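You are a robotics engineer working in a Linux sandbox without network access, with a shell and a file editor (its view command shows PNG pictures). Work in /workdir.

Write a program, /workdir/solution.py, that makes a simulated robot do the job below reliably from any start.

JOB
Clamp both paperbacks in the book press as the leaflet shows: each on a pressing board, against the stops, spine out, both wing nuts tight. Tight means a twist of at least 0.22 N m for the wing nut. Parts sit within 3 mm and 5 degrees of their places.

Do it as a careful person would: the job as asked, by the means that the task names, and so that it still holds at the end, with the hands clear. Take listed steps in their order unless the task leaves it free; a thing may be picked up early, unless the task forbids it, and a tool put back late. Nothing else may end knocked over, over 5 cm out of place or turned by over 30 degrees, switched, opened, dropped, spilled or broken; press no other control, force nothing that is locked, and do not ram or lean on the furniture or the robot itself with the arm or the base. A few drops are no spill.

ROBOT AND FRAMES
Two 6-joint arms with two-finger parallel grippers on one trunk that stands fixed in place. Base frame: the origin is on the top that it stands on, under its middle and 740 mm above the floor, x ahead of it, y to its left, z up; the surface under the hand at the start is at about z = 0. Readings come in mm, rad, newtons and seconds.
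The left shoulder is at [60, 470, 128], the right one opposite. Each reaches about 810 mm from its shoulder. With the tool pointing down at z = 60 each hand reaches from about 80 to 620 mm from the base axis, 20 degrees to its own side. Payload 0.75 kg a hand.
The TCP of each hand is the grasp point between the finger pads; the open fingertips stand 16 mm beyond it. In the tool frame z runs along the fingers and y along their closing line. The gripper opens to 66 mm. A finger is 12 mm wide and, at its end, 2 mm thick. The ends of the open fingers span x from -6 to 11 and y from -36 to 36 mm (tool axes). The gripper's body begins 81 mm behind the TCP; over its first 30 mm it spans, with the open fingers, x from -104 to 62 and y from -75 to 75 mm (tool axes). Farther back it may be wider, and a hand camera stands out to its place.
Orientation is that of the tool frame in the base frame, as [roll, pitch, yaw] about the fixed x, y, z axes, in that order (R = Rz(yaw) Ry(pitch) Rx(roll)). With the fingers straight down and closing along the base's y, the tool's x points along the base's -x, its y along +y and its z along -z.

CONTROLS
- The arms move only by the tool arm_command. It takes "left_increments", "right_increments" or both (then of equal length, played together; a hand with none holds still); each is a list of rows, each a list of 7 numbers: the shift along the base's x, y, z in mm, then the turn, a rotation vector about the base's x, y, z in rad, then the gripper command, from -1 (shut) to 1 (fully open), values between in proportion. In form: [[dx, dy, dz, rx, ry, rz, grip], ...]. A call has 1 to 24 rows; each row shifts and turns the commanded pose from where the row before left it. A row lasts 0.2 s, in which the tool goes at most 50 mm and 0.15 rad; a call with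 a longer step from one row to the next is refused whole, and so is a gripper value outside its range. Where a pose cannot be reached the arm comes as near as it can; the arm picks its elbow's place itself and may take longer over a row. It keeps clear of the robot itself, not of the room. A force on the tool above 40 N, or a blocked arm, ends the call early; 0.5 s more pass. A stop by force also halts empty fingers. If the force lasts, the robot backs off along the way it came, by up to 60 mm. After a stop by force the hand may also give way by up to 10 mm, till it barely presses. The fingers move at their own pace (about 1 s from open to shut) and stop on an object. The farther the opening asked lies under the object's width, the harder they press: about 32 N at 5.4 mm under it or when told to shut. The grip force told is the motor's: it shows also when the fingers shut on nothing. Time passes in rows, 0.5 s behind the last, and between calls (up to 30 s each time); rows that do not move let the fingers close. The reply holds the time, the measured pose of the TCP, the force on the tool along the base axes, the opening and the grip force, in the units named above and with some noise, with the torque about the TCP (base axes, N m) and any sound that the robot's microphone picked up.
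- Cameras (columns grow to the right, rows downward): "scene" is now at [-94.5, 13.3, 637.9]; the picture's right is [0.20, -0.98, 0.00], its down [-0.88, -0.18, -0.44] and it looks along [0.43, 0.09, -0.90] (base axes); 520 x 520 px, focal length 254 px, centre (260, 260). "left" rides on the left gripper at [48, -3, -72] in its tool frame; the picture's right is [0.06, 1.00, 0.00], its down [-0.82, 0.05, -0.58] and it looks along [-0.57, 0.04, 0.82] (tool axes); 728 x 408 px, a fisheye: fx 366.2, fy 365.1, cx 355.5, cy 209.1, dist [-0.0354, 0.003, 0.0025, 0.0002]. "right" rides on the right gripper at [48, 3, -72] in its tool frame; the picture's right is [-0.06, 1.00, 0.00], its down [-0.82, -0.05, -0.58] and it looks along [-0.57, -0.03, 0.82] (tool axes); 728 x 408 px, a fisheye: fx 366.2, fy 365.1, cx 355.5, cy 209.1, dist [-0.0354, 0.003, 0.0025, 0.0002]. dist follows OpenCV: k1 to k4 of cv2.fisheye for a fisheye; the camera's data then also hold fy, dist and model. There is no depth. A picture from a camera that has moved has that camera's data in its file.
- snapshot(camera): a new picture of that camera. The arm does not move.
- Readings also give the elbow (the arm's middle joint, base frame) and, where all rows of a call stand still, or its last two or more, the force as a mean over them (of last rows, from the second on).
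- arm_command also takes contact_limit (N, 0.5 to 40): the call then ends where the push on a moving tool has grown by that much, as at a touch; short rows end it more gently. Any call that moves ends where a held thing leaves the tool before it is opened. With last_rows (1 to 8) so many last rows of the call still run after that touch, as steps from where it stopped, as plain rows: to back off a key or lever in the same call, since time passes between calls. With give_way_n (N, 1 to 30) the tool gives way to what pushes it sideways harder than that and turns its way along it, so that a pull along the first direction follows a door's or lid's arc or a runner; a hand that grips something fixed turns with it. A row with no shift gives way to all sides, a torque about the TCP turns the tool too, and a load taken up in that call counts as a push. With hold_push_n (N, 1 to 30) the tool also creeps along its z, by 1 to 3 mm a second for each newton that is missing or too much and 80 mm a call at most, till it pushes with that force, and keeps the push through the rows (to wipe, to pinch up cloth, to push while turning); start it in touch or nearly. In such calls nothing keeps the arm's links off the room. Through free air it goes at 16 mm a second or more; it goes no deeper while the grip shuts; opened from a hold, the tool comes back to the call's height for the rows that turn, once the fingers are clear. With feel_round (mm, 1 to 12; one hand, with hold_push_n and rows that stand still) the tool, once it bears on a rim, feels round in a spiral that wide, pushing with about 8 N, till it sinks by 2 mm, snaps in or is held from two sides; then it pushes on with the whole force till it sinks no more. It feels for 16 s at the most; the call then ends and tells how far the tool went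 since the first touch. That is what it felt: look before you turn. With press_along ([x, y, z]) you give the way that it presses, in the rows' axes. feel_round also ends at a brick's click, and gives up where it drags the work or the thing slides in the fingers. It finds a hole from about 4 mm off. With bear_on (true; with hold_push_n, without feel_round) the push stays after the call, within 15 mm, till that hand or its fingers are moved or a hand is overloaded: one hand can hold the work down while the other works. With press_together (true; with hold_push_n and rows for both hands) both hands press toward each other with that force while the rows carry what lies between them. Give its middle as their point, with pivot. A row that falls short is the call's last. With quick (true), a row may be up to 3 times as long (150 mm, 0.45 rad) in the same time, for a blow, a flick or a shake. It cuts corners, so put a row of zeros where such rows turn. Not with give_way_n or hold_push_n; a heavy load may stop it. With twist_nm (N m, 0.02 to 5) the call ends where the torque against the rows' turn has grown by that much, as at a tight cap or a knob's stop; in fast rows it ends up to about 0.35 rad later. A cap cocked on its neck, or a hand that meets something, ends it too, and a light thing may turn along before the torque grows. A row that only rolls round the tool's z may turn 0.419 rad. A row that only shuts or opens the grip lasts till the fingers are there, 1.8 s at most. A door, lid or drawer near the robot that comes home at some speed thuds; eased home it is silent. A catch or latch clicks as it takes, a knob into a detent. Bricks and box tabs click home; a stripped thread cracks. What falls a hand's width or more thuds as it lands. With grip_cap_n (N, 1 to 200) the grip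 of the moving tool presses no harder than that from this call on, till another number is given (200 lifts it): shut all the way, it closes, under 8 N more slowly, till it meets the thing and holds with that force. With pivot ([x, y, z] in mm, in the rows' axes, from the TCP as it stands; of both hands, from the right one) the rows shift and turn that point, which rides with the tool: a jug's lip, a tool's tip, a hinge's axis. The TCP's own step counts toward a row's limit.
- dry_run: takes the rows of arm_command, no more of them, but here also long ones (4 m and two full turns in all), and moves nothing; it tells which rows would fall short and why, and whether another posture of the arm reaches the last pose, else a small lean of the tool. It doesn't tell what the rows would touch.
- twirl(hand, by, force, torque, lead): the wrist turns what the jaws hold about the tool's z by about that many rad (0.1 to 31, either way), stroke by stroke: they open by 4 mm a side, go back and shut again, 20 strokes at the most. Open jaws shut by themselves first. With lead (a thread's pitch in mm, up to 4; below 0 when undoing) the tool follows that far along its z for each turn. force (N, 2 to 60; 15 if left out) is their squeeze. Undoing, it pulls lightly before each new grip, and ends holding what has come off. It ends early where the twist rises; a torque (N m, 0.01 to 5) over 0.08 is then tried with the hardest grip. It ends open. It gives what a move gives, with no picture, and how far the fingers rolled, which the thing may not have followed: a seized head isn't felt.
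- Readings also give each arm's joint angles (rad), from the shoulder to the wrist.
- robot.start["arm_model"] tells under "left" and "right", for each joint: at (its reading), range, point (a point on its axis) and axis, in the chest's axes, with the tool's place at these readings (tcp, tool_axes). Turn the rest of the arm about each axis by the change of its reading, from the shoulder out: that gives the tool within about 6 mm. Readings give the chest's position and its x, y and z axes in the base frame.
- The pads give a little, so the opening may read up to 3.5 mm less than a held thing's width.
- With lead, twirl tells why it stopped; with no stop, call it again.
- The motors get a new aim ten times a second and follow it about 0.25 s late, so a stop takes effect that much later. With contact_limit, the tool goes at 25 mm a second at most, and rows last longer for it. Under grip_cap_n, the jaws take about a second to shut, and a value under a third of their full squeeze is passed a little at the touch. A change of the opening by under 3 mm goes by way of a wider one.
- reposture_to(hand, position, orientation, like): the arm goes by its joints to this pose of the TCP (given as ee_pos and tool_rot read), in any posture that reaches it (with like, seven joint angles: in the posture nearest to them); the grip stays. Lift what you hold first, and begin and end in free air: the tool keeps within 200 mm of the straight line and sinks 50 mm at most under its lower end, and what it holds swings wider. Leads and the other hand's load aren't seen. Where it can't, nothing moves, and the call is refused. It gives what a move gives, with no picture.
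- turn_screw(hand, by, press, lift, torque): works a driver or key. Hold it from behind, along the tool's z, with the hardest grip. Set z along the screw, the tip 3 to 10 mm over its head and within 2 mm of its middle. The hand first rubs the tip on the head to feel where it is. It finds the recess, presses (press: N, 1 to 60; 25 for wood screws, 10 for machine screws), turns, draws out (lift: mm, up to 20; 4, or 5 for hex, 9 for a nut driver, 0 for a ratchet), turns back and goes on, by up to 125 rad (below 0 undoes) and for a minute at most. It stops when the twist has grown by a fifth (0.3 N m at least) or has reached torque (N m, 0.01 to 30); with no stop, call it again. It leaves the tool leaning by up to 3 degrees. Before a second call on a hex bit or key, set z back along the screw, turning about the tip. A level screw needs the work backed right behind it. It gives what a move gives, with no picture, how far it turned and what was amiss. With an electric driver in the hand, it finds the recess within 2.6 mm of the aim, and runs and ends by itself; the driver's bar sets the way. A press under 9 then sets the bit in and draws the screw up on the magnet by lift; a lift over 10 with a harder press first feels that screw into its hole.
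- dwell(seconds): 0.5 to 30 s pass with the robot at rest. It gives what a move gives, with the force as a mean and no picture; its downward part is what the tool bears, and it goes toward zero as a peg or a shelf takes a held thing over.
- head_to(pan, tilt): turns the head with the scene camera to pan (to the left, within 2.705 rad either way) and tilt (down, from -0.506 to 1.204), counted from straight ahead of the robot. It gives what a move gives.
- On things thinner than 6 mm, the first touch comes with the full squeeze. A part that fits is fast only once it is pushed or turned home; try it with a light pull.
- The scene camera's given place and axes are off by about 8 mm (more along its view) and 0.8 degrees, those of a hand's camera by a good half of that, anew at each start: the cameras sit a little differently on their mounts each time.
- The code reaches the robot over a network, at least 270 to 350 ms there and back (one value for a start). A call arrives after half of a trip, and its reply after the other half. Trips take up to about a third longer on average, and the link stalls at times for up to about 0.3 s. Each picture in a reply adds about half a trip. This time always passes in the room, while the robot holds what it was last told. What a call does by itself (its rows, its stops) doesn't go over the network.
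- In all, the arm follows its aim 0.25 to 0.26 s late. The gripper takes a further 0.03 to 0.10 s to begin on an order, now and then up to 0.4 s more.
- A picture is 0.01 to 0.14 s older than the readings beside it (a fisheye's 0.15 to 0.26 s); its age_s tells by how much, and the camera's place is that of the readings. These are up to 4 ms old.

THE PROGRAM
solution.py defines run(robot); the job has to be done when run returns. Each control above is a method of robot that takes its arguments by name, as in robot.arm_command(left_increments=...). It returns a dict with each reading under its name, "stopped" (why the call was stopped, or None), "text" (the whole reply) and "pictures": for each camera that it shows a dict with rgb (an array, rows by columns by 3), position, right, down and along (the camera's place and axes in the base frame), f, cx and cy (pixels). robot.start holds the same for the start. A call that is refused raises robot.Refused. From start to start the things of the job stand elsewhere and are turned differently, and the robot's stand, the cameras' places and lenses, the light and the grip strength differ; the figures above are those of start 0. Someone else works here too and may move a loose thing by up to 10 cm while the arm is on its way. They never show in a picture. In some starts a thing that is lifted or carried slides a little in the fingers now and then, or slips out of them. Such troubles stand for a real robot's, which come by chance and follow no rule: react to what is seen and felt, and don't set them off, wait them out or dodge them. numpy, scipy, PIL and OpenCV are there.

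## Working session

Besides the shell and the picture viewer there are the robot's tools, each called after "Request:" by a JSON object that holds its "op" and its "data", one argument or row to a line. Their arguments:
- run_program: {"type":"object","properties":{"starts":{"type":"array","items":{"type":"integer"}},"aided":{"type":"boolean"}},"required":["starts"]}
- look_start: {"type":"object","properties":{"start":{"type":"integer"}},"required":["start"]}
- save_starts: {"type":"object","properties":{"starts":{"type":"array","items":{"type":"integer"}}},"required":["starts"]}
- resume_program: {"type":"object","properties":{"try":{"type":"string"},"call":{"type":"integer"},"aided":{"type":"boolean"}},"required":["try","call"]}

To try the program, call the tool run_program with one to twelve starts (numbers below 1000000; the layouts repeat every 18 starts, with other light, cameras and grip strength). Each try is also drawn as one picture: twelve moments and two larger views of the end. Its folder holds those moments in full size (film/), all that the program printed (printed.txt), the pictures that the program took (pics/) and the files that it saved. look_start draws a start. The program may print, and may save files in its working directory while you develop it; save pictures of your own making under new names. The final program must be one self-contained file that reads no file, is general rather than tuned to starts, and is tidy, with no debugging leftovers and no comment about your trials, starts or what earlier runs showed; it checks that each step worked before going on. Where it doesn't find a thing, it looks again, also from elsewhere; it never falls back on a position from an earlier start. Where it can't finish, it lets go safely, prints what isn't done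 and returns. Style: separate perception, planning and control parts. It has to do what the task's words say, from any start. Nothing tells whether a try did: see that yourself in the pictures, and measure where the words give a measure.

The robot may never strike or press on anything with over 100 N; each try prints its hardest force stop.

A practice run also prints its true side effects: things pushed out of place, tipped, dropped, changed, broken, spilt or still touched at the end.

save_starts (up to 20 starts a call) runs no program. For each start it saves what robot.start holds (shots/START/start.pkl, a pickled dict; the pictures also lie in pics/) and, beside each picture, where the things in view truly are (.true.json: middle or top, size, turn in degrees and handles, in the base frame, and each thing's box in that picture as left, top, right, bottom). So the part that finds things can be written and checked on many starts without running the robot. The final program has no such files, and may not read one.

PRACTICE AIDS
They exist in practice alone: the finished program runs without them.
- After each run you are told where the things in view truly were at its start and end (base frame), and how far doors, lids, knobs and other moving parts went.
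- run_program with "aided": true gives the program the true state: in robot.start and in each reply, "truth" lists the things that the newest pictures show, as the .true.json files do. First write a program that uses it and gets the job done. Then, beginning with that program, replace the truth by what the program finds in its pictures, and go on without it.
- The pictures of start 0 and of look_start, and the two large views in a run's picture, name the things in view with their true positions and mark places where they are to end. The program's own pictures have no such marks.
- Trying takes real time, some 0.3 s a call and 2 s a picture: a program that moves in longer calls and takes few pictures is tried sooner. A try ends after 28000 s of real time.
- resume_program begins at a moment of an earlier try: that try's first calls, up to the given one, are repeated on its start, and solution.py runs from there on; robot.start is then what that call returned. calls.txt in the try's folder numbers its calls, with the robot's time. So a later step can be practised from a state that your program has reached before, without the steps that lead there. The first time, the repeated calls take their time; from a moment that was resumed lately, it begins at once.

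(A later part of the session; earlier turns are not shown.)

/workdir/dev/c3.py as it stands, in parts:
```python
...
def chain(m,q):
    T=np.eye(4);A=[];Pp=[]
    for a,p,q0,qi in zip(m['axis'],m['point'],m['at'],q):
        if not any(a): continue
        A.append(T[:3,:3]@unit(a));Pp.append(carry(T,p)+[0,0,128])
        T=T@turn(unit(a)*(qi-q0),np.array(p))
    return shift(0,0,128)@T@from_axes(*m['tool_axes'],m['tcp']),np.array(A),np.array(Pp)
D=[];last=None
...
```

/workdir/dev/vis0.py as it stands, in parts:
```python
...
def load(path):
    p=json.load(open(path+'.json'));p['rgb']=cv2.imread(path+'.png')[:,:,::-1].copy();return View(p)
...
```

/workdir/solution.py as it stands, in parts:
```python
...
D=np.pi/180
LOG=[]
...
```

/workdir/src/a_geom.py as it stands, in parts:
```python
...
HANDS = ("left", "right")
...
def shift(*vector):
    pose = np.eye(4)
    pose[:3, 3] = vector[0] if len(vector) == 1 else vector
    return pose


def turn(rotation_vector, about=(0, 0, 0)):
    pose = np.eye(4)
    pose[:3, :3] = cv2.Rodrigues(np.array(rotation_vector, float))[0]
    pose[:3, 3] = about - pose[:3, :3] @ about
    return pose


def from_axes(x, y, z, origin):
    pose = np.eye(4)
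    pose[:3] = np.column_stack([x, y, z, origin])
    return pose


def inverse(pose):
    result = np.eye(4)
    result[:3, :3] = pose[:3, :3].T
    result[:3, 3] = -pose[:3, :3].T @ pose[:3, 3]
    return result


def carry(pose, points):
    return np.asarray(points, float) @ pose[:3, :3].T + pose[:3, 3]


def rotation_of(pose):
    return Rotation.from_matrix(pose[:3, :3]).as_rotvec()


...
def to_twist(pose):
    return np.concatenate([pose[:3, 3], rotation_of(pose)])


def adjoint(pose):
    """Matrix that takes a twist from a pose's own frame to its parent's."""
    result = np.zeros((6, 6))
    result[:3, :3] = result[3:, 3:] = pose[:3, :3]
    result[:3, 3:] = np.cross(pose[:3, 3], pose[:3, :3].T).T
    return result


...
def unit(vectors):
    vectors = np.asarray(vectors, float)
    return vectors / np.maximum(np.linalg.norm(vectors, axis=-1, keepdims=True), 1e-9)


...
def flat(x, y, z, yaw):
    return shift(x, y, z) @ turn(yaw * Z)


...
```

View /workdir/pics/m.png

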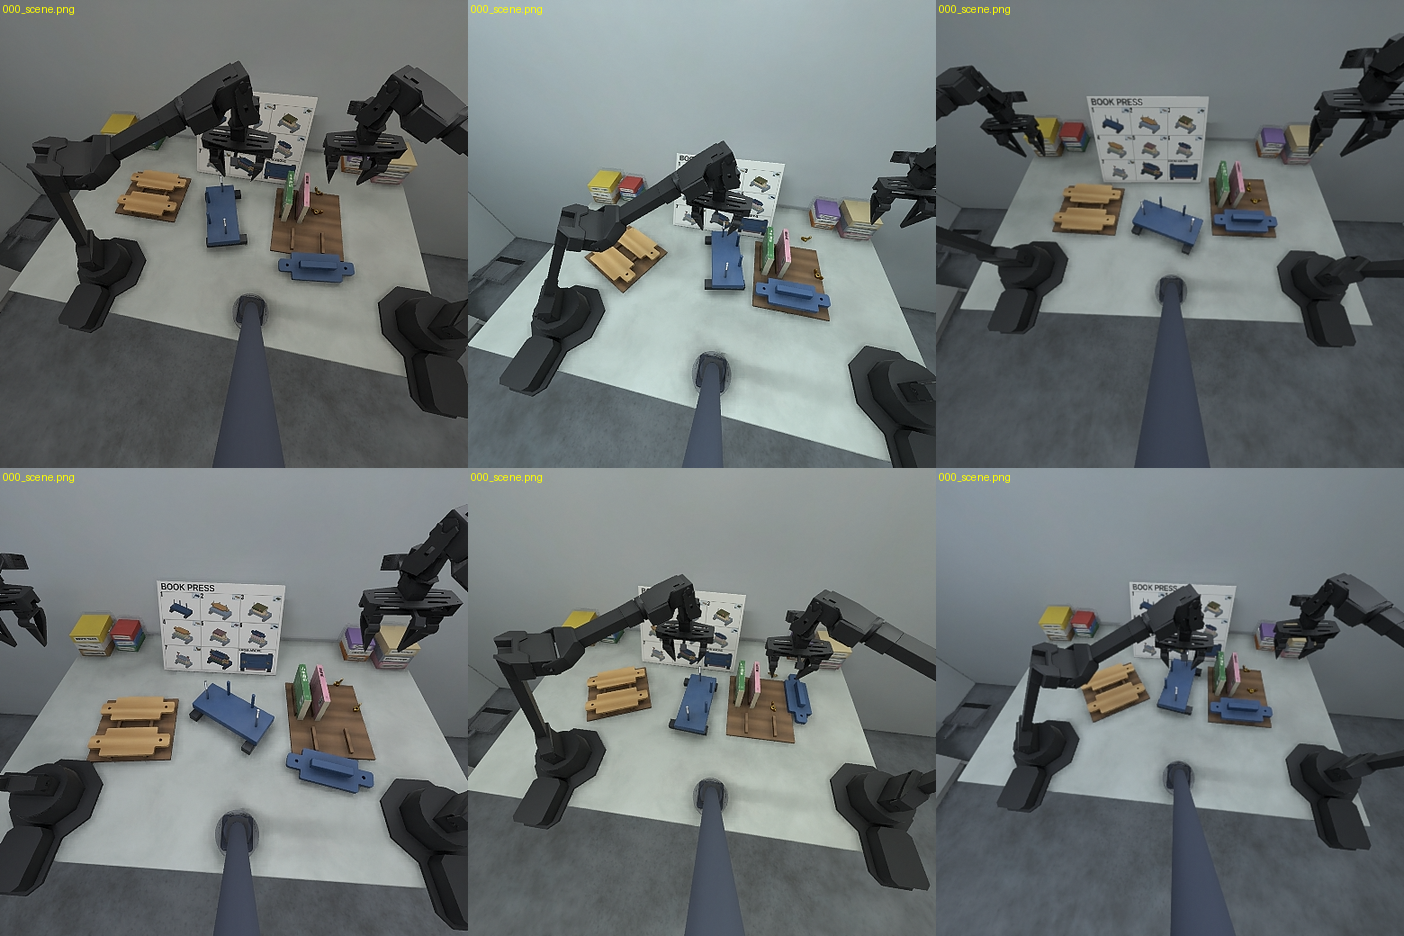

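```bash
cd /workdir; cat > src/d_kin.py <<'E'
class Kinematics:
    """Closed-form model of one arm, taken from the robot's own description of it."""

    def __init__(self, model, chest):
        self.used = [i for i, axis in enumerate(model["axis"]) if any(axis)]
        self.limits = np.array(model["range"])[self.used]
        frame, axes, points = shift(chest), [], []
        for i in self.used:
            axis, point = unit(model["axis"][i]), np.array(model["point"][i])
            axes.append(frame[:3, :3] @ axis)
            points.append(carry(frame, point))
            frame = frame @ turn(-model["at"][i] * axis, point)
        tool = frame @ from_axes(*model["tool_axes"], model["tcp"])
        self.signs = np.sign(np.sum(axes, axis=1))
        self.shoulder = points[1]
        self.upper = (points[2] - points[1]) * (1, 0, 1)
        self.fore = np.linalg.norm(points[4] - points[2])
        self.hand = np.linalg.norm(tool[:3, 3] - points[4])
        self.flange = np.round(tool[:3, :3])
        self.span = np.linalg.norm(self.upper) + self.fore

    def frames(self, joints):
        """Poses of the six links, each with its origin on its joint, and of the tool."""
        frame, result = shift(self.shoulder), []
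        offsets = (0 * Z, 0 * Z, self.upper, 0 * Z, self.fore * Z, 0 * Z)
        for angle, axis, offset in zip(joints * self.signs, (Z, Y, Y, Z, Y, Z), offsets):
            frame = frame @ shift(offset) @ turn(angle * axis)
            result.append(frame)
        return result + [frame @ from_axes(*self.flange.T, self.hand * Z)]

    def tool(self, joints):
        return self.frames(joints)[-1]

    def screws(self, joints):
        """Base-frame twists of the tool for a unit turn of each joint, as columns."""
        frames = self.frames(joints)
        return np.column_stack([sign * adjoint(frame)[:, column]
                                for sign, frame, column in zip(self.signs, frames, (5, 4, 4, 5, 4, 5))])

    def solve(self, poses):
        """Elbow-up joint angles for one pose or many, and the reach that is left over."""
        poses = np.asarray(poses)
        arm = poses[..., :3, 3] - self.hand * poses[..., :3, 2] - self.shoulder
        radius, length = np.hypot(arm[..., 0], arm[..., 1]), np.linalg.norm(arm, axis=-1)
        upper, crook = np.linalg.norm(self.upper), np.arctan2(self.upper[0], self.upper[2])
        bend = np.arccos(np.clip((length ** 2 - upper ** 2 - self.fore ** 2) / (2 * upper * self.fore), -1, 1))
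        rise = np.arctan2(radius, arm[..., 2]) - np.arctan2(self.fore * np.sin(bend), upper + self.fore * np.cos(bend))
        heading = np.arctan2(arm[..., 1], arm[..., 0])
        forearm = Rotation.from_euler("ZY", np.stack([heading, rise + bend], -1)).as_matrix()
        wrist = np.swapaxes(forearm, -1, -2) @ poses[..., :3, :3] @ self.flange.T
        joints = np.stack([heading, rise - crook, bend + crook,
                           np.arctan2(wrist[..., 1, 2], wrist[..., 0, 2]),
                           np.arccos(np.clip(wrist[..., 2, 2], -1, 1)),
                           np.arctan2(wrist[..., 2, 1], -wrist[..., 2, 0])], -1)
        return joints * self.signs, self.span - length

    def room(self, joints):
        """The least distance of any joint from its end stops."""
        return np.minimum(joints - self.limits[:, 0], self.limits[:, 1] - joints).min(-1)


E
cat > dev/k6.py <<'E'
import pickle
exec(open('src/a_geom.py').read());exec(open('src/d_kin.py').read())
np.set_printoptions(suppress=True,precision=3,linewidth=150)
L=pickle.load(open('runs/004_start0/log.pkl','rb'))
for s in (0,6,9):
  st=pickle.load(open(f'shots/{s}/start.pkl','rb'))
  for h in HANDS:
    k=Kinematics(st['arm_model'][h],st['chest position']);print(k.signs,k.shoulder,k.upper,k.fore,k.hand,k.flange.ravel())
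    E=[]
    for n,t,kk,r,c in L:
        if n!='arm_command':continue
        q=np.array(r[h+'_joint angles'])[k.used];T=shift(r[h+'_ee_pos']);T[:3,:3]=Rotation.from_euler('xyz',r[h+'_tool_rot']).as_matrix()
        F=k.tool(q);E.append(np.r_[F[:3,3]-T[:3,3],1000*rotation_of(F@inverse(T)),1000*(k.solve(T)[0]-q)])
    print(np.mean(E,0),'\n',np.std(E,0))
e=np.zeros(6);e[3]=1e-4
print(to_twist(k.tool(q+e)@inverse(k.tool(q)))*1e4,k.screws(q)[:,3])
E
python dev/k6.py
```

```text
[-1.  1.  1. -1.  1. -1.] [ 60.1 470.  128. ] [ 59.503   0.    300.007] 300.0638765329961 199.81698725085175 [ 1.  0. -0. -0.  1. -0.  0.  0.  1.]
[ 0.09   0.047 -0.163  0.694 -0.041 -0.905  0.039 -0.645  0.057  0.565  0.219  0.703] 
 [0.188 0.187 0.233 1.158 1.078 0.696 1.018 0.88  0.952 1.175 1.007 1.407]
[1. 1. 1. 1. 1. 1.] [  60.1 -470.   128. ] [ 59.566  -0.    300.048] 299.9735488338929 199.71114159790685 [ 1. -0. -0.  0.  1.  0.  0. -0.  1.]
[ 0.064 -0.085  0.075 -0.142  0.549  0.443  0.441 -0.345  0.66  -0.218 -0.83   0.881] 
 [0.204 0.254 0.253 0.948 1.271 1.018 1.037 0.84  0.9   0.998 1.129 0.993]
[-1.  1.  1. -1.  1. -1.] [ 60.  470.1 127.9] [ 59.552   0.    300.031] 300.0360644989282 199.81106072307597 [ 1.  0. -0. -0.  1.  0.  0. -0.  1.]
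[-0.     0.137 -0.215  0.694 -0.041 -0.905  0.04  -0.282 -0.471  0.573  0.36   0.704] 
 [0.19  0.188 0.23  1.158 1.078 0.696 0.982 0.907 0.925 1.161 1.009 1.398]
[1. 1. 1. 1. 1. 1.] [  60.  -469.9  127.9] [ 59.503  -0.    300.012] 300.0518955323339 199.70653479069813 [ 1. -0. -0.  0.  1.  0.  0. -0.  1.]
[-0.02   0.027 -0.065 -0.142  0.549  0.443  0.009 -0.348  0.181 -0.214 -0.344  0.46 ] 
 [0.202 0.254 0.254 0.948 1.271 1.018 1.047 0.83  0.892 0.995 1.135 0.989]
[-1.  1.  1. -1.  1. -1.] [ 59.9 469.9 128.1] [ 59.582  -0.    300.008] 300.005883275635 199.80643145418122 [ 1.  0. -0. -0.  1. -0.  0.  0.  1.]
[-0.095 -0.067 -0.016  0.694 -0.041 -0.905 -0.81  -0.305  0.312  0.59  -0.361 -0.162] 
 [0.19  0.188 0.229 1.158 1.078 0.696 0.937 0.84  0.932 1.133 1.028 1.374]
[1. 1. 1. 1. 1. 1.] [  59.9 -470.1  128.1] [ 59.586   0.    300.001] 300.0590941715441 199.80339611837016 [ 1. -0. -0.  0.  1.  0.  0. -0.  1.]
[-0.05  -0.123  0.039 -0.142  0.549  0.443  0.332 -0.005  0.149 -0.208 -0.671  0.779] 
 [0.201 0.253 0.252 0.948 1.271 1.018 1.073 0.839 0.916 0.996 1.176 0.993]
[-229.526  380.403  444.052    0.886    0.459    0.065] [-229.535  380.423  444.03     0.886    0.459    0.065]
```

```bash
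cd /workdir; cat > src/f_drive.py <<'E'
# ============================================================================
# Control: one arm's motion
# ============================================================================

class Link:
    """The robot with its newest readings."""

    def __init__(self, robot):
        self.robot, self.readings = robot, dict(robot.start)

    def call(self, control, **arguments):
        reply = getattr(self.robot, control)(**arguments)
        self.readings.update(reply)
        return reply


class Drive:
    """Moves an arm's joint readings along paths, leading each joint by its friction."""

    BAND = np.array([3.0, 11.0, 7.0, 2.5, 4.5, 6.0]) / 1000
    NOTCH = 0.0008
    OPEN = 66.0

    def __init__(self, link, hand):
        self.link, self.hand = link, hand
        self.arm = Kinematics(link.readings["arm_model"][hand], link.readings["chest position"])
        self.aim, self.sag = self.joints, np.zeros(6)
        self.opening = self.OPEN

    def read(self, name):
        return np.array(self.link.readings[f"{self.hand}_{name}"])

    @property
    def joints(self):
        return self.read("joint angles")[self.arm.used]

    @property
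    def gap(self):
        return float(self.read("finger_gap"))

    def send(self, steps, **options):
        """Plays rows of shifts and turns; returns why they were stopped, if they were."""
        grip = float(np.clip(2 * self.opening / self.OPEN - 1, -1, 1))
        rows = [[*map(float, step), grip] for step in steps]
        for first in range(0, len(rows), 24):
            reply = self.link.call("arm_command", **{f"{self.hand}_increments": rows[first:first + 24]}, **options)
            if reply["stopped"]:
                return reply["stopped"]
        return None

    def set_opening(self, opening, **options):
        self.opening = opening
        return self.send(np.zeros((1, 6)), **options)

    def follow(self, path, touching=False, rest=1, **options):
        """Passes through these joint readings, one to a row. In touch, a lag isn't taken for sag."""
        start = previous = self.joints
        side = np.clip((self.aim - start - self.sag) / self.BAND, -1, 1)
        needed = np.abs(np.array(path) - start).max(0) > self.NOTCH
        pose, steps = self.arm.tool(self.aim), []
        for joints in path:
            side = np.clip(side + 2 * (joints - previous) / self.NOTCH, -1, 1)
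            self.aim = np.where(needed, joints + self.sag + side * self.BAND, self.aim)
            previous, before, pose = joints, pose, self.arm.tool(self.aim)
            step = np.concatenate([pose[:3, 3] - before[:3, 3], rotation_of(pose @ inverse(before))])
            parts = int(max(np.linalg.norm(step[:3]) / 49, np.linalg.norm(step[3:]) / 0.149)) + 1
            steps += [step / parts] * parts
        stopped = self.send(steps + [np.zeros(6)] * rest, **options)
        if not touching and not stopped:
            lag = self.aim - self.joints
            slid = np.abs(self.joints - start) > 3 * self.NOTCH
            self.sag = np.where(slid, lag - side * self.BAND, np.clip(self.sag, lag - self.BAND, lag + self.BAND))
        return stopped


E
cat > dev/x5.py <<'E'
import pickle,time
np.set_printoptions(suppress=True,precision=1,linewidth=170)
def run(robot):
    link=Link(robot);D={h:Drive(link,h) for h in HANDS};LOG=[]
    def go(d,q,step=.08):
        q0=d.joints;n=int(max(abs(q-q0).max()/step,np.linalg.norm(d.arm.tool(q)[:3,3]-d.arm.tool(q0)[:3,3])/30))+1
        if n>1: n+=2
        s=np.arange(1,n+1)/n;s=s*s*(3-2*s) if n>1 else s
        t=time.time();a0=d.aim.copy();r=d.follow([q0+(q-q0)*k for k in s])
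        e=d.arm.tool(d.joints)[:3,3]-d.arm.tool(q)[:3,3]
        LOG.append((d.hand,q0,q,d.joints,a0,d.aim.copy(),n,d.read('contact_force'),d.read('torque')))
        print(d.hand,n,'dq',(q-q0)*1000,'err',(d.joints-q)*1000,'sag',d.sag*1000,'e',e,r,'%.1fs'%(time.time()-t))
    for h,sg in(('left',1),('right',-1)):
        d=D[h];T=flat(260,sg*500,300,np.pi)@turn(np.pi*X)
        go(d,d.arm.solve(T)[0])
    link.call('head_to',pan=0,tilt=1.0)
    link.call('snapshot',camera='scene')
    rng=np.random.default_rng(1)
    d=D['left']
    for c in((330,250,260),(250,100,260)):
      for k in range(4):
        T=shift(rng.normal(size=3)*(2 if k%2 else 12))@flat(*c,np.pi)@turn(np.pi*X) if k%2==0 else shift(rng.normal(size=3)*2)@T
        q=d.arm.solve(T)[0]
        for i in range(3): go(d,q)
        print()
    pickle.dump(LOG,open('log.pkl','wb'))
E
cat src/a_geom.py src/d_kin.py src/f_drive.py dev/x5.py > solution.py
```

```text
(no output)
```

Request:
{"op": "run_program", "data": {
  "starts": [0,1,2,3],
  "aided": true
}}

```text
start 0: the program ran to its end; ended at 44 s after 28 calls; force stops 0; side effects: none; picture: runs/007_start0/film.png
truly, at the start (base frame, mm): press base middle [178.0, 136.0, 67.0], turned -178.0 degrees; pressing board middle [237.0, 388.0, 27.0], turned -94.0 degrees; green paperback middle [348.0, -121.0, 61.0], turned -93.0 degrees; pressing board middle [355.0, 379.0, 27.0], turned -94.0 degrees; pink paperback middle [345.0, -176.0, 61.0], turned -93.0 degrees; press platen middle [201.0, -199.0, 43.0], turned -93.0 degrees; wing nut middle [300.0, -273.0, 20.0], turned 11.0 degrees; wing nut middle [396.0, -305.0, 20.0], turned -133.0 degrees; press parts holder middle [289.0, -204.0, 15.0], turned -93.0 degrees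; book press leaflet middle [556.0, -6.0, 133.0], turned -93.0 degrees; chalk packet middle [630.0, -385.0, 70.0], turned -93.0 degrees; eraser packet middle [630.0, -385.0, 42.0], turned -88.0 degrees; staple packet middle [630.0, -385.0, 14.0], turned -91.0 degrees; book pocket packet middle [610.0, -505.0, 85.0], turned -88.0 degrees; board rest middle [296.0, 384.0, 11.0], turned -94.0 degrees; carbon paper packet middle [610.0, -505.0, 51.0], turned -91.0 degrees
truly, at the end (base frame, mm): press base middle [178.0, 136.0, 67.0], turned -178.0 degrees; pressing board middle [237.0, 388.0, 27.0], turned -94.0 degrees; green paperback middle [348.0, -121.0, 61.0], turned -93.0 degrees; pressing board middle [355.0, 379.0, 27.0], turned -94.0 degrees; pink paperback middle [345.0, -176.0, 61.0], turned -93.0 degrees; press platen middle [201.0, -199.0, 43.0], turned -93.0 degrees; wing nut middle [300.0, -273.0, 20.0], turned 11.0 degrees; wing nut middle [396.0, -305.0, 20.0], turned -133.0 degrees; book press leaflet middle [556.0, -6.0, 133.0], turned -93.0 degrees; board rest middle [296.0, 384.0, 11.0], turned -94.0 degrees; press parts holder middle [289.0, -204.0, 15.0], turned -93.0 degrees; book pocket packet middle [610.0, -505.0, 85.0], turned -88.0 degrees; carbon paper packet middle [610.0, -505.0, 51.0], turned -91.0 degrees
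.8 -0.8  2.  -0.9  3. ] err [-3.  -0.2  1.8  0.   0.9  2. ] sag [ 5.5 -5.2 10.5 -7.  -7.7  1.3] e [ 0.2  1.1 -0.5] None 1.4s
left 1 dq [ 3.   0.2 -1.8 -0.  -0.9 -2. ] err [ 1.  -0.2 -5.2  3.   0.9 -5. ] sag [  4.4  -5.2  15.7 -10.   -8.6   6.2] e [-0.1 -1.2  1.6] None 0.9s

left 1 dq [-2.3  2.1 -0.5 -3.   3.1  3.7] err [-4.7 -4.1  0.5 -3.   2.9  2.3] sag [  9.2  -1.2  15.7  -7.  -11.5   4. ] e [0.4 2.5 1.2] None 0.8s
left 1 dq [ 4.7  4.1 -0.5  3.  -2.9 -2.3] err [ 3.3 -2.1  0.5  2.  -1.1  0.3] sag [  5.9   0.9  15.7  -9.  -10.5   3.7] e [-1.1 -1.1  0.5] None 0.8s
left 1 dq [-3.3  2.1 -0.5 -2.   1.1 -0.3] err [-1.7 -2.1  0.5 -2.  -1.1 -3.7] sag [ 7.6  2.9 15.7 -7.  -9.4  7.7] e [0.5 0.9 0.5] None 1.2s

left 9 dq [ 440.8  258.9 -288.1    2.    31.8  442.8] err [11.2 -1.9 13.1 -9.  -3.8 15.2] sag [-3.6  4.9  2.6  2.  -5.7 -7.5] e [-3.2  0.2 -3.1] None 2.0s
left 1 dq [-11.2   1.9 -13.1   9.    3.8 -15.2] err [-0.8  3.1 -4.9 -3.   5.2 -2.8] sag [ -2.8   1.8   7.5   5.  -10.9  -4.8] e [0.9 0.3 0.2] None 0.9s
left 1 dq [ 0.8 -3.1  4.9  3.  -5.2  2.8] err [-2.8  3.1 -0.9  2.  -3.8  1.2] sag [-2.8 -1.3  8.4  3.  -7.1 -6. ] e [ 1.2 -0.8 -1. ] None 1.4s

left 1 dq [ 0.1 -1.7  0.9 -2.   2.3 -3.9] err [-0.1  1.7  0.1 -3.  -0.3 -3.1] sag [-2.8 -3.   8.4  6.  -6.8 -2.9] e [ 0.7  0.  -0.7] None 0.7s
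left 1 dq [ 0.1 -1.7 -0.1  3.   0.3  3.1] err [-0.1  1.7  6.1 -2.  -0.3  5.9] sag [-2.8 -4.7  3.5  8.  -6.8 -8.8] e [ 0.1  0.8 -2.5] None 0.8s
left 1 dq [ 0.1 -1.7 -6.1  2.   0.3 -5.9] err [-0.1 -0.3 -6.9  3.   4.7 -8.1] sag [ -2.8  -4.7  10.5   5.  -11.8  -0.7] e [-0.4 -0.3  2.2] None 0.8s

left 1 dq [  5.2   5.4 -22.   -3.   19.2  13.2] err [  1.8  -5.4  10.   -3.  -10.2   6.8] sag [-4.7  0.7  0.5  8.  -1.6 -7.6] e [-0.2  0.1 -0.7] None 0.8s
left 1 dq [ -1.8   5.4 -10.    3.   10.2  -6.8] err [-1.2 -3.4 -4.   3.   3.8 -6.2] sag [-3.5  4.1  4.5  5.  -5.4 -1.4] e [-0.4  0.5  2.6] None 1.4s
left 1 dq [ 1.2  3.4  4.  -3.  -3.8  6.2] err [ 3.8  1.6 -2.  -2.  -0.2  5.8] sag [-7.3  2.5  6.5  7.  -5.2 -7.3] e [-0.8 -1.  -0.1] None 1.1s

left 1 dq [ -5.4 -10.1   7.1   2.    3.6  -7.4] err [-3.6 10.1 -0.1  2.   3.4 -6.6] sag [-3.7 -7.6  6.6  5.  -8.6 -0.6] e [ 1.3 -0.1 -4.1] None 0.9s
left 1 dq [  3.6 -10.1   0.1  -2.   -3.4   6.6] err [ 0.4  5.1  3.9  0.  -1.6  3.4] sag [ -4.1 -12.7   2.6   5.   -7.   -4. ] e [ 0.  -0.4 -3.3] None 1.0s
left 1 dq [-0.4 -5.1 -3.9 -0.   1.6 -3.4] err [ 0.4 -1.9 -0.1 -2.  -3.6  0.4] sag [ -4.1 -10.8   2.7   5.   -3.4  -4.4] e [ 0.4 -0.3  0.8] None 1.0s

start 1: the program ran to its end; ended at 44 s after 28 calls; force stops 0; side effects: none; picture: runs/007_start1/film.png
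truly, at the start (base frame, mm): press base middle [214.0, 77.0, 67.0], turned -13.0 degrees; pressing board middle [273.0, 468.0, 27.0], turned -107.0 degrees; green paperback middle [410.0, -85.0, 61.0], turned -90.0 degrees; pressing board middle [386.0, 434.0, 27.0], turned -107.0 degrees; pink paperback middle [410.0, -140.0, 61.0], turned -90.0 degrees; press platen middle [267.0, -170.0, 43.0], turned -90.0 degrees; wing nut middle [372.0, -249.0, 20.0], turned 60.0 degrees; wing nut middle [459.0, -239.0, 20.0], turned -152.0 degrees; press parts holder middle [355.0, -170.0, 15.0], turned -90.0 degrees; book press leaflet middle [622.0, 133.0, 133.0], turned -91.0 degrees; chalk packet middle [680.0, -335.0, 70.0], turned -93.0 degrees; eraser packet middle [680.0, -335.0, 42.0], turned -88.0 degrees; staple packet middle [680.0, -335.0, 14.0], turned -91.0 degrees; book pocket packet middle [660.0, -455.0, 85.0], turned -88.0 degrees; carbon paper packet middle [660.0, -455.0, 51.0], turned -91.0 degrees; board rest middle [329.0, 451.0, 11.0], turned -107.0 degrees
truly, at the end (base frame, mm): press base middle [214.0, 77.0, 67.0], turned -13.0 degrees; pressing board middle [273.0, 468.0, 27.0], turned -107.0 degrees; green paperback middle [410.0, -85.0, 61.0], turned -90.0 degrees; pressing board middle [386.0, 434.0, 27.0], turned -107.0 degrees; pink paperback middle [410.0, -140.0, 61.0], turned -90.0 degrees; press platen middle [267.0, -170.0, 43.0], turned -90.0 degrees; wing nut middle [372.0, -249.0, 20.0], turned 60.0 degrees; wing nut middle [459.0, -239.0, 20.0], turned -152.0 degrees; press parts holder middle [355.0, -170.0, 15.0], turned -90.0 degrees; book press leaflet middle [622.0, 133.0, 133.0], turned -91.0 degrees; board rest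 middle [329.0, 451.0, 11.0], turned -107.0 degrees
 4.7  3.  -0.2 -4. ] err [ 1.  -3.1  4.3  2.  -3.8 -3. ] sag [ 5.1 -3.7 13.3 -8.  -8.1  7.2] e [-0.8 -0.3 -0.2] None 1.4s
left 1 dq [-1.   3.1 -4.3 -2.   3.8  3. ] err [ 1.  -3.1  4.3 -2.  -3.8  8. ] sag [ 4.1 -0.6  8.9 -6.  -4.3 -0.8] e [-0.3  0.3 -0.2] None 0.9s

left 1 dq [ -2.2   4.9 -10.1   2.    7.8  -9.2] err [ 0.2 -4.9  1.1 -2.   4.2 -4.8] sag [ 3.9  4.3  7.9 -4.  -8.5  4. ] e [-1.1  1.3  1.3] None 0.9s
left 1 dq [-0.2  4.9 -1.1  2.  -4.2  4.8] err [-1.8 -0.9  0.1  3.  -2.8  7.2] sag [ 3.9  5.2  7.8 -7.  -5.8 -3.2] e [ 0.3 -0.3  0.3] None 1.0s
left 1 dq [ 1.8  0.9 -0.1 -3.   2.8 -7.2] err [  2.2   1.1  -1.9  -2.    3.2 -10.8] sag [ 1.6  5.2  7.8 -5.  -9.   7.6] e [-0.4 -0.2  0.2] None 0.8s

left 8 dq [ 436.7  255.8 -285.9    2.    27.7  449.7] err [ 6.3  7.2 -6.1 -3.   5.3 15.3] sag [ -4.7  -2.1  13.9  -2.  -14.3  -7.8] e [-1.5 -1.6 -1.2] None 2.4s
left 1 dq [ -6.3  -7.2   6.1   3.   -5.3 -15.3] err [ 1.3  7.2 -0.1 -5.  -3.7 -7.7] sag [ -6.   -9.3  14.1   3.  -10.6  -0.1] e [ 1.1 -1.3 -3. ] None 1.0s
left 1 dq [-1.3 -7.2  0.1  5.   3.7  7.7] err [-3.7 -1.8  6.9 -0.  -5.7  1.3] sag [-2.4 -7.5  7.1  3.  -4.9 -1.4] e [ 1.3  0.8 -1.3] None 0.9s

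left 1 dq [ 1.   3.2 -6.8 -0.   4.3 -4. ] err [ 2.  -3.2 -0.2  0.   6.7  4. ] sag [ -4.4  -4.3   7.2   3.  -11.7  -5.5] e [-1.5  1.2  1.4] None 0.9s
left 1 dq [-2.   3.2  0.2 -0.  -6.7 -4. ] err [ 0.  -3.2 -2.2  2.  -9.3 -5. ] sag [-4.4 -1.2  7.2  3.  -2.4 -0.5] e [ 0.4 -1.8  2. ] None 1.2s
left 1 dq [-0.   3.2  2.2 -2.   9.3  5. ] err [-1.  -3.2 -2.2 -5.   6.7  7. ] sag [-4.4  2.   9.4  8.  -9.2 -7.5] e [0.6 1.9 2. ] None 0.8s

left 1 dq [  6.    8.2 -26.8   5.   17.1  -2. ] err [ 1.  -2.2  7.8  3.  -1.1 -5. ] sag [-5.4  4.2  1.6  5.  -8.1 -2.5] e [-1.4  0.7 -1.4] None 0.7s
left 1 dq [-1.   2.2 -7.8 -3.   1.1  5. ] err [-1.  -2.2  2.8 -0.  -1.1  4. ] sag [-5.4  6.5 -1.1  5.  -6.9 -6.4] e [0.2 0.6 0.1] None 0.9s
left 1 dq [ 1.   2.2 -2.8  0.   1.1 -4. ] err [  1.    7.8 -11.2  -3.    3.9  -3. ] sag [ -5.4  -1.3  10.1   8.  -10.8  -3.4] e [ 1.  -1.6  0.1] None 0.8s

left 1 dq [ -2.5 -16.2  16.3   3.   -0.5   1.5] err [-1.5  7.2  5.7  3.   0.5  3.5] sag [ -3.8  -8.5   4.4   5.  -10.8  -6.9] e [ 0.   0.  -4.7] None 1.4s
left 1 dq [ 1.5 -7.2 -5.7 -3.  -0.5 -3.5] err [ 0.5  4.2 -4.3 -2.   0.5 -6.5] sag [ -3.8 -12.7   8.7   7.  -10.8  -0.4] e [ 0.7 -0.9 -0.5] None 0.7s
left 1 dq [-0.5 -4.2  4.3  2.  -0.5  6.5] err [ 0.5 -0.8 -2.3  2.   0.5  2.5] sag [ -3.8 -12.   11.    5.  -10.8  -2.8] e [-0.5 -0.4  1. ] None 0.7s

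start 2: the program ran to its end; ended at 46 s after 28 calls; force stops 0; side effects: none; picture: runs/007_start2/film.png
truly, at the start (base frame, mm): press base middle [314.0, 143.0, 67.0], turned 16.0 degrees; pressing board middle [314.0, 445.0, 27.0], turned -90.0 degrees; green paperback middle [408.0, -69.0, 61.0], turned -90.0 degrees; pressing board middle [432.0, 445.0, 27.0], turned -90.0 degrees; pink paperback middle [409.0, -124.0, 61.0], turned -90.0 degrees; press platen middle [176.0, -183.0, 26.0], turned 97.0 degrees; wing nut middle [393.0, -184.0, 20.0], turned 78.0 degrees; wing nut middle [488.0, -191.0, 20.0], turned -136.0 degrees; press parts holder middle [354.0, -154.0, 15.0], turned -89.0 degrees; book press leaflet middle [619.0, 101.0, 133.0], turned -91.0 degrees
truly, at the end (base frame, mm): press base middle [314.0, 143.0, 67.0], turned 16.0 degrees; pressing board middle [314.0, 445.0, 27.0], turned -90.0 degrees; green paperback middle [408.0, -69.0, 61.0], turned -90.0 degrees; pressing board middle [432.0, 445.0, 27.0], turned -90.0 degrees; pink paperback middle [409.0, -124.0, 61.0], turned -90.0 degrees; press platen middle [176.0, -183.0, 26.0], turned 97.0 degrees; wing nut middle [393.0, -184.0, 20.0], turned 78.0 degrees; wing nut middle [488.0, -191.0, 20.0], turned -136.0 degrees; press parts holder middle [354.0, -154.0, 15.0], turned -89.0 degrees; book press leaflet middle [619.0, 101.0, 133.0], turned -91.0 degrees
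1. ] None 0.9s
left 1 dq [ -1.6  -6.9   4.4  -0.   -5.9 -10.6] err [ 0.6 -3.1  4.6  2.  -3.1  0.6] sag [ 2.9 -1.5  0.6 -7.  -6.7 -1.3] e [-0.8 -0.1 -0.3] None 1.3s
left 1 dq [-0.6  3.1 -4.6 -2.   3.1 -0.6] err [ -1.4  -3.1  -4.4   2.    0.9 -10.4] sag [ 2.9  1.6  5.  -9.  -7.6  9.7] e [ 0.1 -0.   2.4] None 0.9s

left 1 dq [ 0.1  4.9 -1.4 -2.   3.   9.1] err [-0.1 -4.9 -1.6 -3.  -0.   9.9] sag [ 2.9  6.5  6.7 -6.  -7.6 -0.1] e [0.1 0.8 2.2] None 0.9s
left 1 dq [ 0.1  4.9  1.6  3.   0.  -9.9] err [-4.1  0.1  8.4  3.  -0.  -7.1] sag [ 5.8  6.5 -1.7 -9.  -7.6  7. ] e [-0.6  1.5 -2.5] None 0.8s
left 1 dq [ 4.1 -0.1 -8.4 -3.   0.   7.1] err [-0.1  2.1 -5.6 -3.   2.   4.9] sag [ 6.   6.5  4.  -6.  -7.6  2.2] e [ 1. -0.  1.] None 1.0s

left 9 dq [ 439.1  255.  -282.2    3.    28.8  434.1] err [ 7.9 -1.   6.2 -2.  -5.8  7.9] sag [-1.9  7.4 -2.2 -4.  -1.8 -5.7] e [-2.6 -1.3 -1.4] None 2.5s
left 1 dq [-7.9  1.  -6.2  2.   5.8 -7.9] err [ 0.9  1.   1.2 -3.  -2.8 -8.1] sag [-2.8  7.4 -3.4 -1.   1.   2.4] e [ 0.4 -0.4 -0.8] None 1.0s
left 1 dq [-0.9 -1.  -1.2  3.   2.8  8.1] err [-3.1  1.  -5.8  0.   6.2  0.9] sag [ 0.3  6.4  2.5 -1.  -5.2  1.5] e [1.1 0.7 1.3] None 0.9s

left 1 dq [ 0.4  0.4  5.9 -0.  -7.6 -3.6] err [-1.4 -0.4  1.1  2.  -4.4  1.6] sag [ 0.3  6.4  1.3 -1.  -0.9 -0.1] e [ 0.5 -0.5 -0.2] None 1.4s
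left 1 dq [ 1.4  0.4 -1.1 -2.   4.4 -1.6] err [ 3.6 -2.4 -0.9 -3.   2.6 -0.4] sag [-3.3  6.4  1.3  2.  -3.5 -0.1] e [-1.1  0.2  1.2] None 1.0s
left 1 dq [-3.6  2.4  0.9  3.  -2.6  0.4] err [-0.4  1.6  3.1 -2.  -4.4 -1.4] sag [-2.9  4.8 -1.8  4.   0.8 -0.1] e [ 0.8 -0.3 -1.6] None 1.0s

left 1 dq [  5.5   3.4 -32.    2.   28.2   6.5] err [ 1.5  3.6 -5.   2.   4.8 10.5] sag [ -4.4   1.2   3.1   2.   -4.  -10.6] e [-0.8 -0.7 -0. ] None 1.2s
left 1 dq [ -1.5  -3.6   5.   -2.   -4.8 -10.5] err [ -1.5   3.6  -3.    0.    0.8 -12.5] sag [-2.9 -2.3  6.1  2.  -4.8  1.9] e [ 0.9 -0.4 -0.6] None 1.4s
left 1 dq [ 1.5 -3.6  3.  -0.  -0.8 12.5] err [ 1.5  3.6  1.  -3.  -0.2  6.5] sag [-4.5 -5.9  5.1  5.  -4.8 -4.7] e [ 0.1 -0.3 -1.8] None 1.0s

left 1 dq [ -3.1 -12.1   4.    3.    3.6  -8.1] err [ 0.1  7.1  3.   0.   1.4 -1.9] sag [ -4.5 -13.    2.1   5.   -6.1  -2.7] e [ 0.1 -0.2 -3.8] None 0.9s
left 1 dq [-0.1 -7.1 -3.  -0.  -1.4  1.9] err [-1.9 -3.9  1.   5.  -5.6  0.1] sag [-4.5 -9.   1.1 -0.  -0.5 -2.7] e [ 0.  -0.5  1.3] None 0.8s
left 1 dq [ 1.9  3.9 -1.  -5.   5.6 -0.1] err [ 0.1 -3.9 -1.  -3.   1.4  3.1] sag [-4.5 -5.1  1.1  3.  -1.9 -4.9] e [0.2 0.8 1.9] None 1.0s

start 3: the program ran to its end; ended at 45 s after 28 calls; force stops 0; side effects: none; picture: runs/007_start3/film.png
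truly, at the start (base frame, mm): press base middle [295.0, 63.0, 67.0], turned -177.0 degrees; pressing board middle [296.0, 401.0, 27.0], turned -102.0 degrees; green paperback middle [400.0, -92.0, 61.0], turned -93.0 degrees; pressing board middle [411.0, 377.0, 27.0], turned -102.0 degrees; pink paperback middle [397.0, -147.0, 61.0], turned -93.0 degrees; press platen middle [253.0, -170.0, 43.0], turned -93.0 degrees; wing nut middle [339.0, -272.0, 20.0], turned 91.0 degrees; wing nut middle [571.0, -229.0, 12.0], turned -12.0 degrees; press parts holder middle [341.0, -174.0, 15.0], turned -93.0 degrees; book press leaflet middle [612.0, 102.0, 133.0], turned -91.0 degrees; board rest middle [354.0, 389.0, 11.0], turned -102.0 degrees; chalk packet middle [680.0, -335.0, 70.0], turned -93.0 degrees; eraser packet middle [680.0, -335.0, 42.0], turned -88.0 degrees; book pocket packet middle [660.0, -455.0, 85.0], turned -88.0 degrees; staple packet middle [680.0, -335.0, 14.0], turned -91.0 degrees; carbon paper packet middle [660.0, -455.0, 51.0], turned -91.0 degrees
truly, at the end (base frame, mm): press base middle [295.0, 63.0, 67.0], turned -177.0 degrees; pressing board middle [296.0, 401.0, 27.0], turned -102.0 degrees; green paperback middle [400.0, -92.0, 61.0], turned -93.0 degrees; pressing board middle [411.0, 377.0, 27.0], turned -102.0 degrees; pink paperback middle [397.0, -147.0, 61.0], turned -93.0 degrees; press platen middle [253.0, -170.0, 43.0], turned -93.0 degrees; wing nut middle [339.0, -272.0, 20.0], turned 91.0 degrees; press parts holder middle [341.0, -174.0, 15.0], turned -93.0 degrees; board rest middle [354.0, 389.0, 11.0], turned -102.0 degrees; book press leaflet middle [612.0, 102.0, 133.0], turned -91.0 degrees
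. ] e [ 1.  -1.  -0.6] None 1.3s
left 1 dq [ 2.6 -4.   2.5 -5.   2.1  0.6] err [ 2.4  1.  -0.5 -2.  -0.1  2.4] sag [ 9.  -8.1  9.6 -8.  -9.2  6. ] e [-0.1 -0.5 -0.2] None 0.7s
left 1 dq [-2.4 -1.   0.5  2.   0.1 -2.4] err [ 2.4 -3.  -0.5 -2.   0.9  2.4] sag [ 6.6 -5.1  9.6 -6.  -9.2  3.5] e [-0.7 -0.   1.2] None 0.7s

left 1 dq [-3.6  4.9 -5.3  2.   3.  -3.6] err [-1.4 -4.9  1.3  3.  -3.  -1.4] sag [ 7.9 -0.2  8.4 -9.  -6.2  4.9] e [-0.3  0.1  1.3] None 0.9s
left 1 dq [ 1.4  4.9 -1.3 -3.   3.   1.4] err [-1.4 -0.9 -3.7  0.   4.  -1.4] sag [  9.3   0.6  12.1  -9.  -10.2   6.3] e [0.1 0.5 1.4] None 1.0s
left 1 dq [ 1.4  0.9  3.7 -0.  -4.   1.4] err [ 3.6 -0.9  7.3 -3.  -6.   2.6] sag [ 5.7  1.5  4.8 -6.  -4.2  3.6] e [-0.5 -0.4 -1.9] None 1.3s

left 8 dq [ 435.3  257.5 -294.7    3.    36.8  436.3] err [ 6.7 -4.5  6.7 -5.   1.2  6.7] sag [-1.   6.  -1.9 -1.  -5.4 -3. ] e [-2.4  0.9 -0.1] None 1.6s
left 1 dq [-6.7  4.5 -6.7  5.  -1.2 -6.7] err [-0.3  2.5 -2.3 -3.  -3.8 -0.3] sag [-0.7  3.5  0.4  2.  -1.6 -2.7] e [ 1.3 -1.  -0.4] None 1.0s
left 1 dq [ 0.3 -2.5  2.3  3.   3.8  0.3] err [-2.3  2.5  9.7 -3.  -1.8 -3.3] sag [-0.7  1.  -9.3  5.   0.2 -4.8] e [ 1.   1.5 -3.9] None 1.5s

left 1 dq [-0.3 -1.1 -9.7  3.   0.4  0.7] err [ 0.3  1.1 -6.3  3.   4.6 -4.7] sag [-0.7 -0.1 -2.9  2.  -4.8 -7.7] e [-0.6 -0.5  1.4] None 1.3s
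left 1 dq [-0.3 -1.1  6.3 -3.  -4.6  4.7] err [ 0.3  1.1 -4.3 -3.  -5.4  0.3] sag [-0.7 -1.3  1.4  5.   0.6 -8. ] e [ 1.2 -1.5  0.8] None 1.3s
left 1 dq [-0.3 -1.1  4.3  3.   5.4 -0.3] err [ 0.3 -0.9 -0.3  2.   1.6  0.3] sag [-0.7 -1.3  1.7  3.  -1.  -8. ] e [-0.7  0.1  0.5] None 1.0s

left 1 dq [  4.7   6.  -28.6  -2.   22.2   4.7] err [ 2.3 -6.   9.6 -3.  -1.2  1.3] sag [-2.9  4.7 -7.9  6.   0.2 -9.3] e [-1.2  1.6 -0.4] None 1.0s
left 1 dq [-2.3  6.  -9.6  3.   1.2 -1.3] err [ -2.7   6.  -15.4   2.    5.8  -9.7] sag [-0.2 -1.3  7.5  4.  -5.6  0.4] e [ 1.5 -1.4  2. ] None 1.3s
left 1 dq [ 2.7 -6.  15.4 -2.  -5.8  9.7] err [ 1.3  6.   3.6 -3.  -5.2  6.3] sag [-1.5 -7.4  3.9  7.  -0.4 -5.9] e [ 0.6 -1.1 -3.6] None 0.8s

left 1 dq [ -2.8 -14.5   1.5   3.    8.7  -7.8] err [-1.2 -0.5  4.5  2.   0.3 -4.2] sag [-0.3 -6.9 -0.6  5.  -0.7 -1.7] e [-0.3  0.8 -1.1] None 1.0s
left 1 dq [ 1.2  0.5 -4.5 -2.  -0.3  4.2] err [-1.2 -2.5 -1.5 -2.   5.3  3.8] sag [ 0.9 -6.9  0.8  7.  -1.9 -5.5] e [0.3 1.5 1.4] None 0.8s
left 1 dq [ 1.2  2.5  1.5  2.  -5.3 -3.8] err [ 0.8 -2.5 -1.5  3.   3.3 -4.2] sag [ 0.9 -4.4  2.3  4.  -5.2 -1.3] e [-1.2  0.3  1.4] None 0.9s
```

```bash
cd /workdir; ls runs; cat runs/*_start1/printed.txt | tail -36
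```

```text
002_start1
003_start0
004_start0
005_start0
006_start0
007_start0
007_start1
007_start2
007_start3
left 17 dq [-1092.4 -1021.   1033.9    -0.    -28.2 -1090.4] err [-26.6   9.  -32.9  19.   28.2 -22.6] sag [ 26.6  -9.   32.9 -19.  -28.2  22.6] e [-0.4  1.7  7.7] None 2.7s
right 13 dq [-845.4 -567.2  367.1    0.   193.7 -844.4] err [-18.6   3.2 -13.1  12.   12.3 -19.6] sag [ 18.6  -3.2  13.1 -12.  -12.3  19.6] e [-0.5 -1.4  3.2] None 2.1s
left 13 dq [ 830.2  437.9 -260.   -21.  -181.3  825.2] err [ 20.8  -8.9  16.  -10.  -10.7  19.8] sag [  5.8  -0.2  16.9  -9.  -17.6   2.8] e [-4.5 -3.  -1.7] None 2.3s
left 1 dq [-20.8   8.9 -16.   10.   10.7 -19.8] err [-0.2 -3.9  4.   2.  -5.7 -3.2] sag [  6.    3.7  13.  -11.  -11.9   6. ] e [-0.2 -0.2  0.2] None 0.7s
left 1 dq [ 0.2  3.9 -4.  -2.   5.7  3.2] err [-0.2  0.1 -0.  -2.   1.3  1.8] sag [  6.    3.5  13.   -9.  -13.2   4.3] e [ 0.1  0.5 -0. ] None 1.2s

left 1 dq [  0.7 -10.5   9.    2.    0.1  -1.3] err [-0.7  6.5  0.   0.   1.9 -3.7] sag [  6.   -2.9  12.9  -9.  -13.2   7.9] e [ 0.5 -0.1 -2.2] None 0.8s
left 1 dq [ 0.7 -6.5 -0.  -0.  -1.9  3.7] err [-0.7  1.5  2.   0.  -3.1 13.3] sag [  6.   -4.4  12.9  -9.  -10.1  -5.4] e [ 0.5 -0.1 -1.1] None 0.9s
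left 1 dq [  0.7  -1.5  -2.   -0.    3.1 -13.3] err [ -3.7   1.5   0.    2.    1.9 -13.7] sag [  4.1  -5.8  12.9  -9.  -12.    8.2] e [ 0.4  0.8 -0.5] None 0.9s

left 1 dq [ 29.  -12.9  14.7  -2.   -5.2  39. ] err [-1.   0.9 -4.7 -3.   0.2  4. ] sag [  5.1  -6.8  17.6  -6.  -12.1   4.2] e [1.3 0.2 1.1] None 0.8s
left 1 dq [ 1.  -0.9  4.7  3.  -0.2 -4. ] err [ 1.  -3.1  4.3  2.  -3.8 -3. ] sag [ 5.1 -3.7 13.3 -8.  -8.1  7.2] e [-0.8 -0.3 -0.2] None 1.4s
left 1 dq [-1.   3.1 -4.3 -2.   3.8  3. ] err [ 1.  -3.1  4.3 -2.  -3.8  8. ] sag [ 4.1 -0.6  8.9 -6.  -4.3 -0.8] e [-0.3  0.3 -0.2] None 0.9s

left 1 dq [ -2.2   4.9 -10.1   2.    7.8  -9.2] err [ 0.2 -4.9  1.1 -2.   4.2 -4.8] sag [ 3.9  4.3  7.9 -4.  -8.5  4. ] e [-1.1  1.3  1.3] None 0.9s
left 1 dq [-0.2  4.9 -1.1  2.  -4.2  4.8] err [-1.8 -0.9  0.1  3.  -2.8  7.2] sag [ 3.9  5.2  7.8 -7.  -5.8 -3.2] e [ 0.3 -0.3  0.3] None 1.0s
left 1 dq [ 1.8  0.9 -0.1 -3.   2.8 -7.2] err [  2.2   1.1  -1.9  -2.    3.2 -10.8] sag [ 1.6  5.2  7.8 -5.  -9.   7.6] e [-0.4 -0.2  0.2] None 0.8s

left 8 dq [ 436.7  255.8 -285.9    2.    27.7  449.7] err [ 6.3  7.2 -6.1 -3.   5.3 15.3] sag [ -4.7  -2.1  13.9  -2.  -14.3  -7.8] e [-1.5 -1.6 -1.2] None 2.4s
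left 1 dq [ -6.3  -7.2   6.1   3.   -5.3 -15.3] err [ 1.3  7.2 -0.1 -5.  -3.7 -7.7] sag [ -6.   -9.3  14.1   3.  -10.6  -0.1] e [ 1.1 -1.3 -3. ] None 1.0s
left 1 dq [-1.3 -7.2  0.1  5.   3.7  7.7] err [-3.7 -1.8  6.9 -0.  -5.7  1.3] sag [-2.4 -7.5  7.1  3.  -4.9 -1.4] e [ 1.3  0.8 -1.3] None 0.9s

left 1 dq [ 1.   3.2 -6.8 -0.   4.3 -4. ] err [ 2.  -3.2 -0.2  0.   6.7  4. ] sag [ -4.4  -4.3   7.2   3.  -11.7  -5.5] e [-1.5  1.2  1.4] None 0.9s
left 1 dq [-2.   3.2  0.2 -0.  -6.7 -4. ] err [ 0.  -3.2 -2.2  2.  -9.3 -5. ] sag [-4.4 -1.2  7.2  3.  -2.4 -0.5] e [ 0.4 -1.8  2. ] None 1.2s
left 1 dq [-0.   3.2  2.2 -2.   9.3  5. ] err [-1.  -3.2 -2.2 -5.   6.7  7. ] sag [-4.4  2.   9.4  8.  -9.2 -7.5] e [0.6 1.9 2. ] None 0.8s

left 1 dq [  6.    8.2 -26.8   5.   17.1  -2. ] err [ 1.  -2.2  7.8  3.  -1.1 -5. ] sag [-5.4  4.2  1.6  5.  -8.1 -2.5] e [-1.4  0.7 -1.4] None 0.7s
left 1 dq [-1.   2.2 -7.8 -3.   1.1  5. ] err [-1.  -2.2  2.8 -0.  -1.1  4. ] sag [-5.4  6.5 -1.1  5.  -6.9 -6.4] e [0.2 0.6 0.1] None 0.9s
left 1 dq [ 1.   2.2 -2.8  0.   1.1 -4. ] err [  1.    7.8 -11.2  -3.    3.9  -3. ] sag [ -5.4  -1.3  10.1   8.  -10.8  -3.4] e [ 1.  -1.6  0.1] None 0.8s

left 1 dq [ -2.5 -16.2  16.3   3.   -0.5   1.5] err [-1.5  7.2  5.7  3.   0.5  3.5] sag [ -3.8  -8.5   4.4   5.  -10.8  -6.9] e [ 0.   0.  -4.7] None 1.4s
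left 1 dq [ 1.5 -7.2 -5.7 -3.  -0.5 -3.5] err [ 0.5  4.2 -4.3 -2.   0.5 -6.5] sag [ -3.8 -12.7   8.7   7.  -10.8  -0.4] e [ 0.7 -0.9 -0.5] None 0.7s
left 1 dq [-0.5 -4.2  4.3  2.  -0.5  6.5] err [ 0.5 -0.8 -2.3  2.   0.5  2.5] sag [ -3.8 -12.   11.    5.  -10.8  -2.8] e [-0.5 -0.4  1. ] None 0.7s
```

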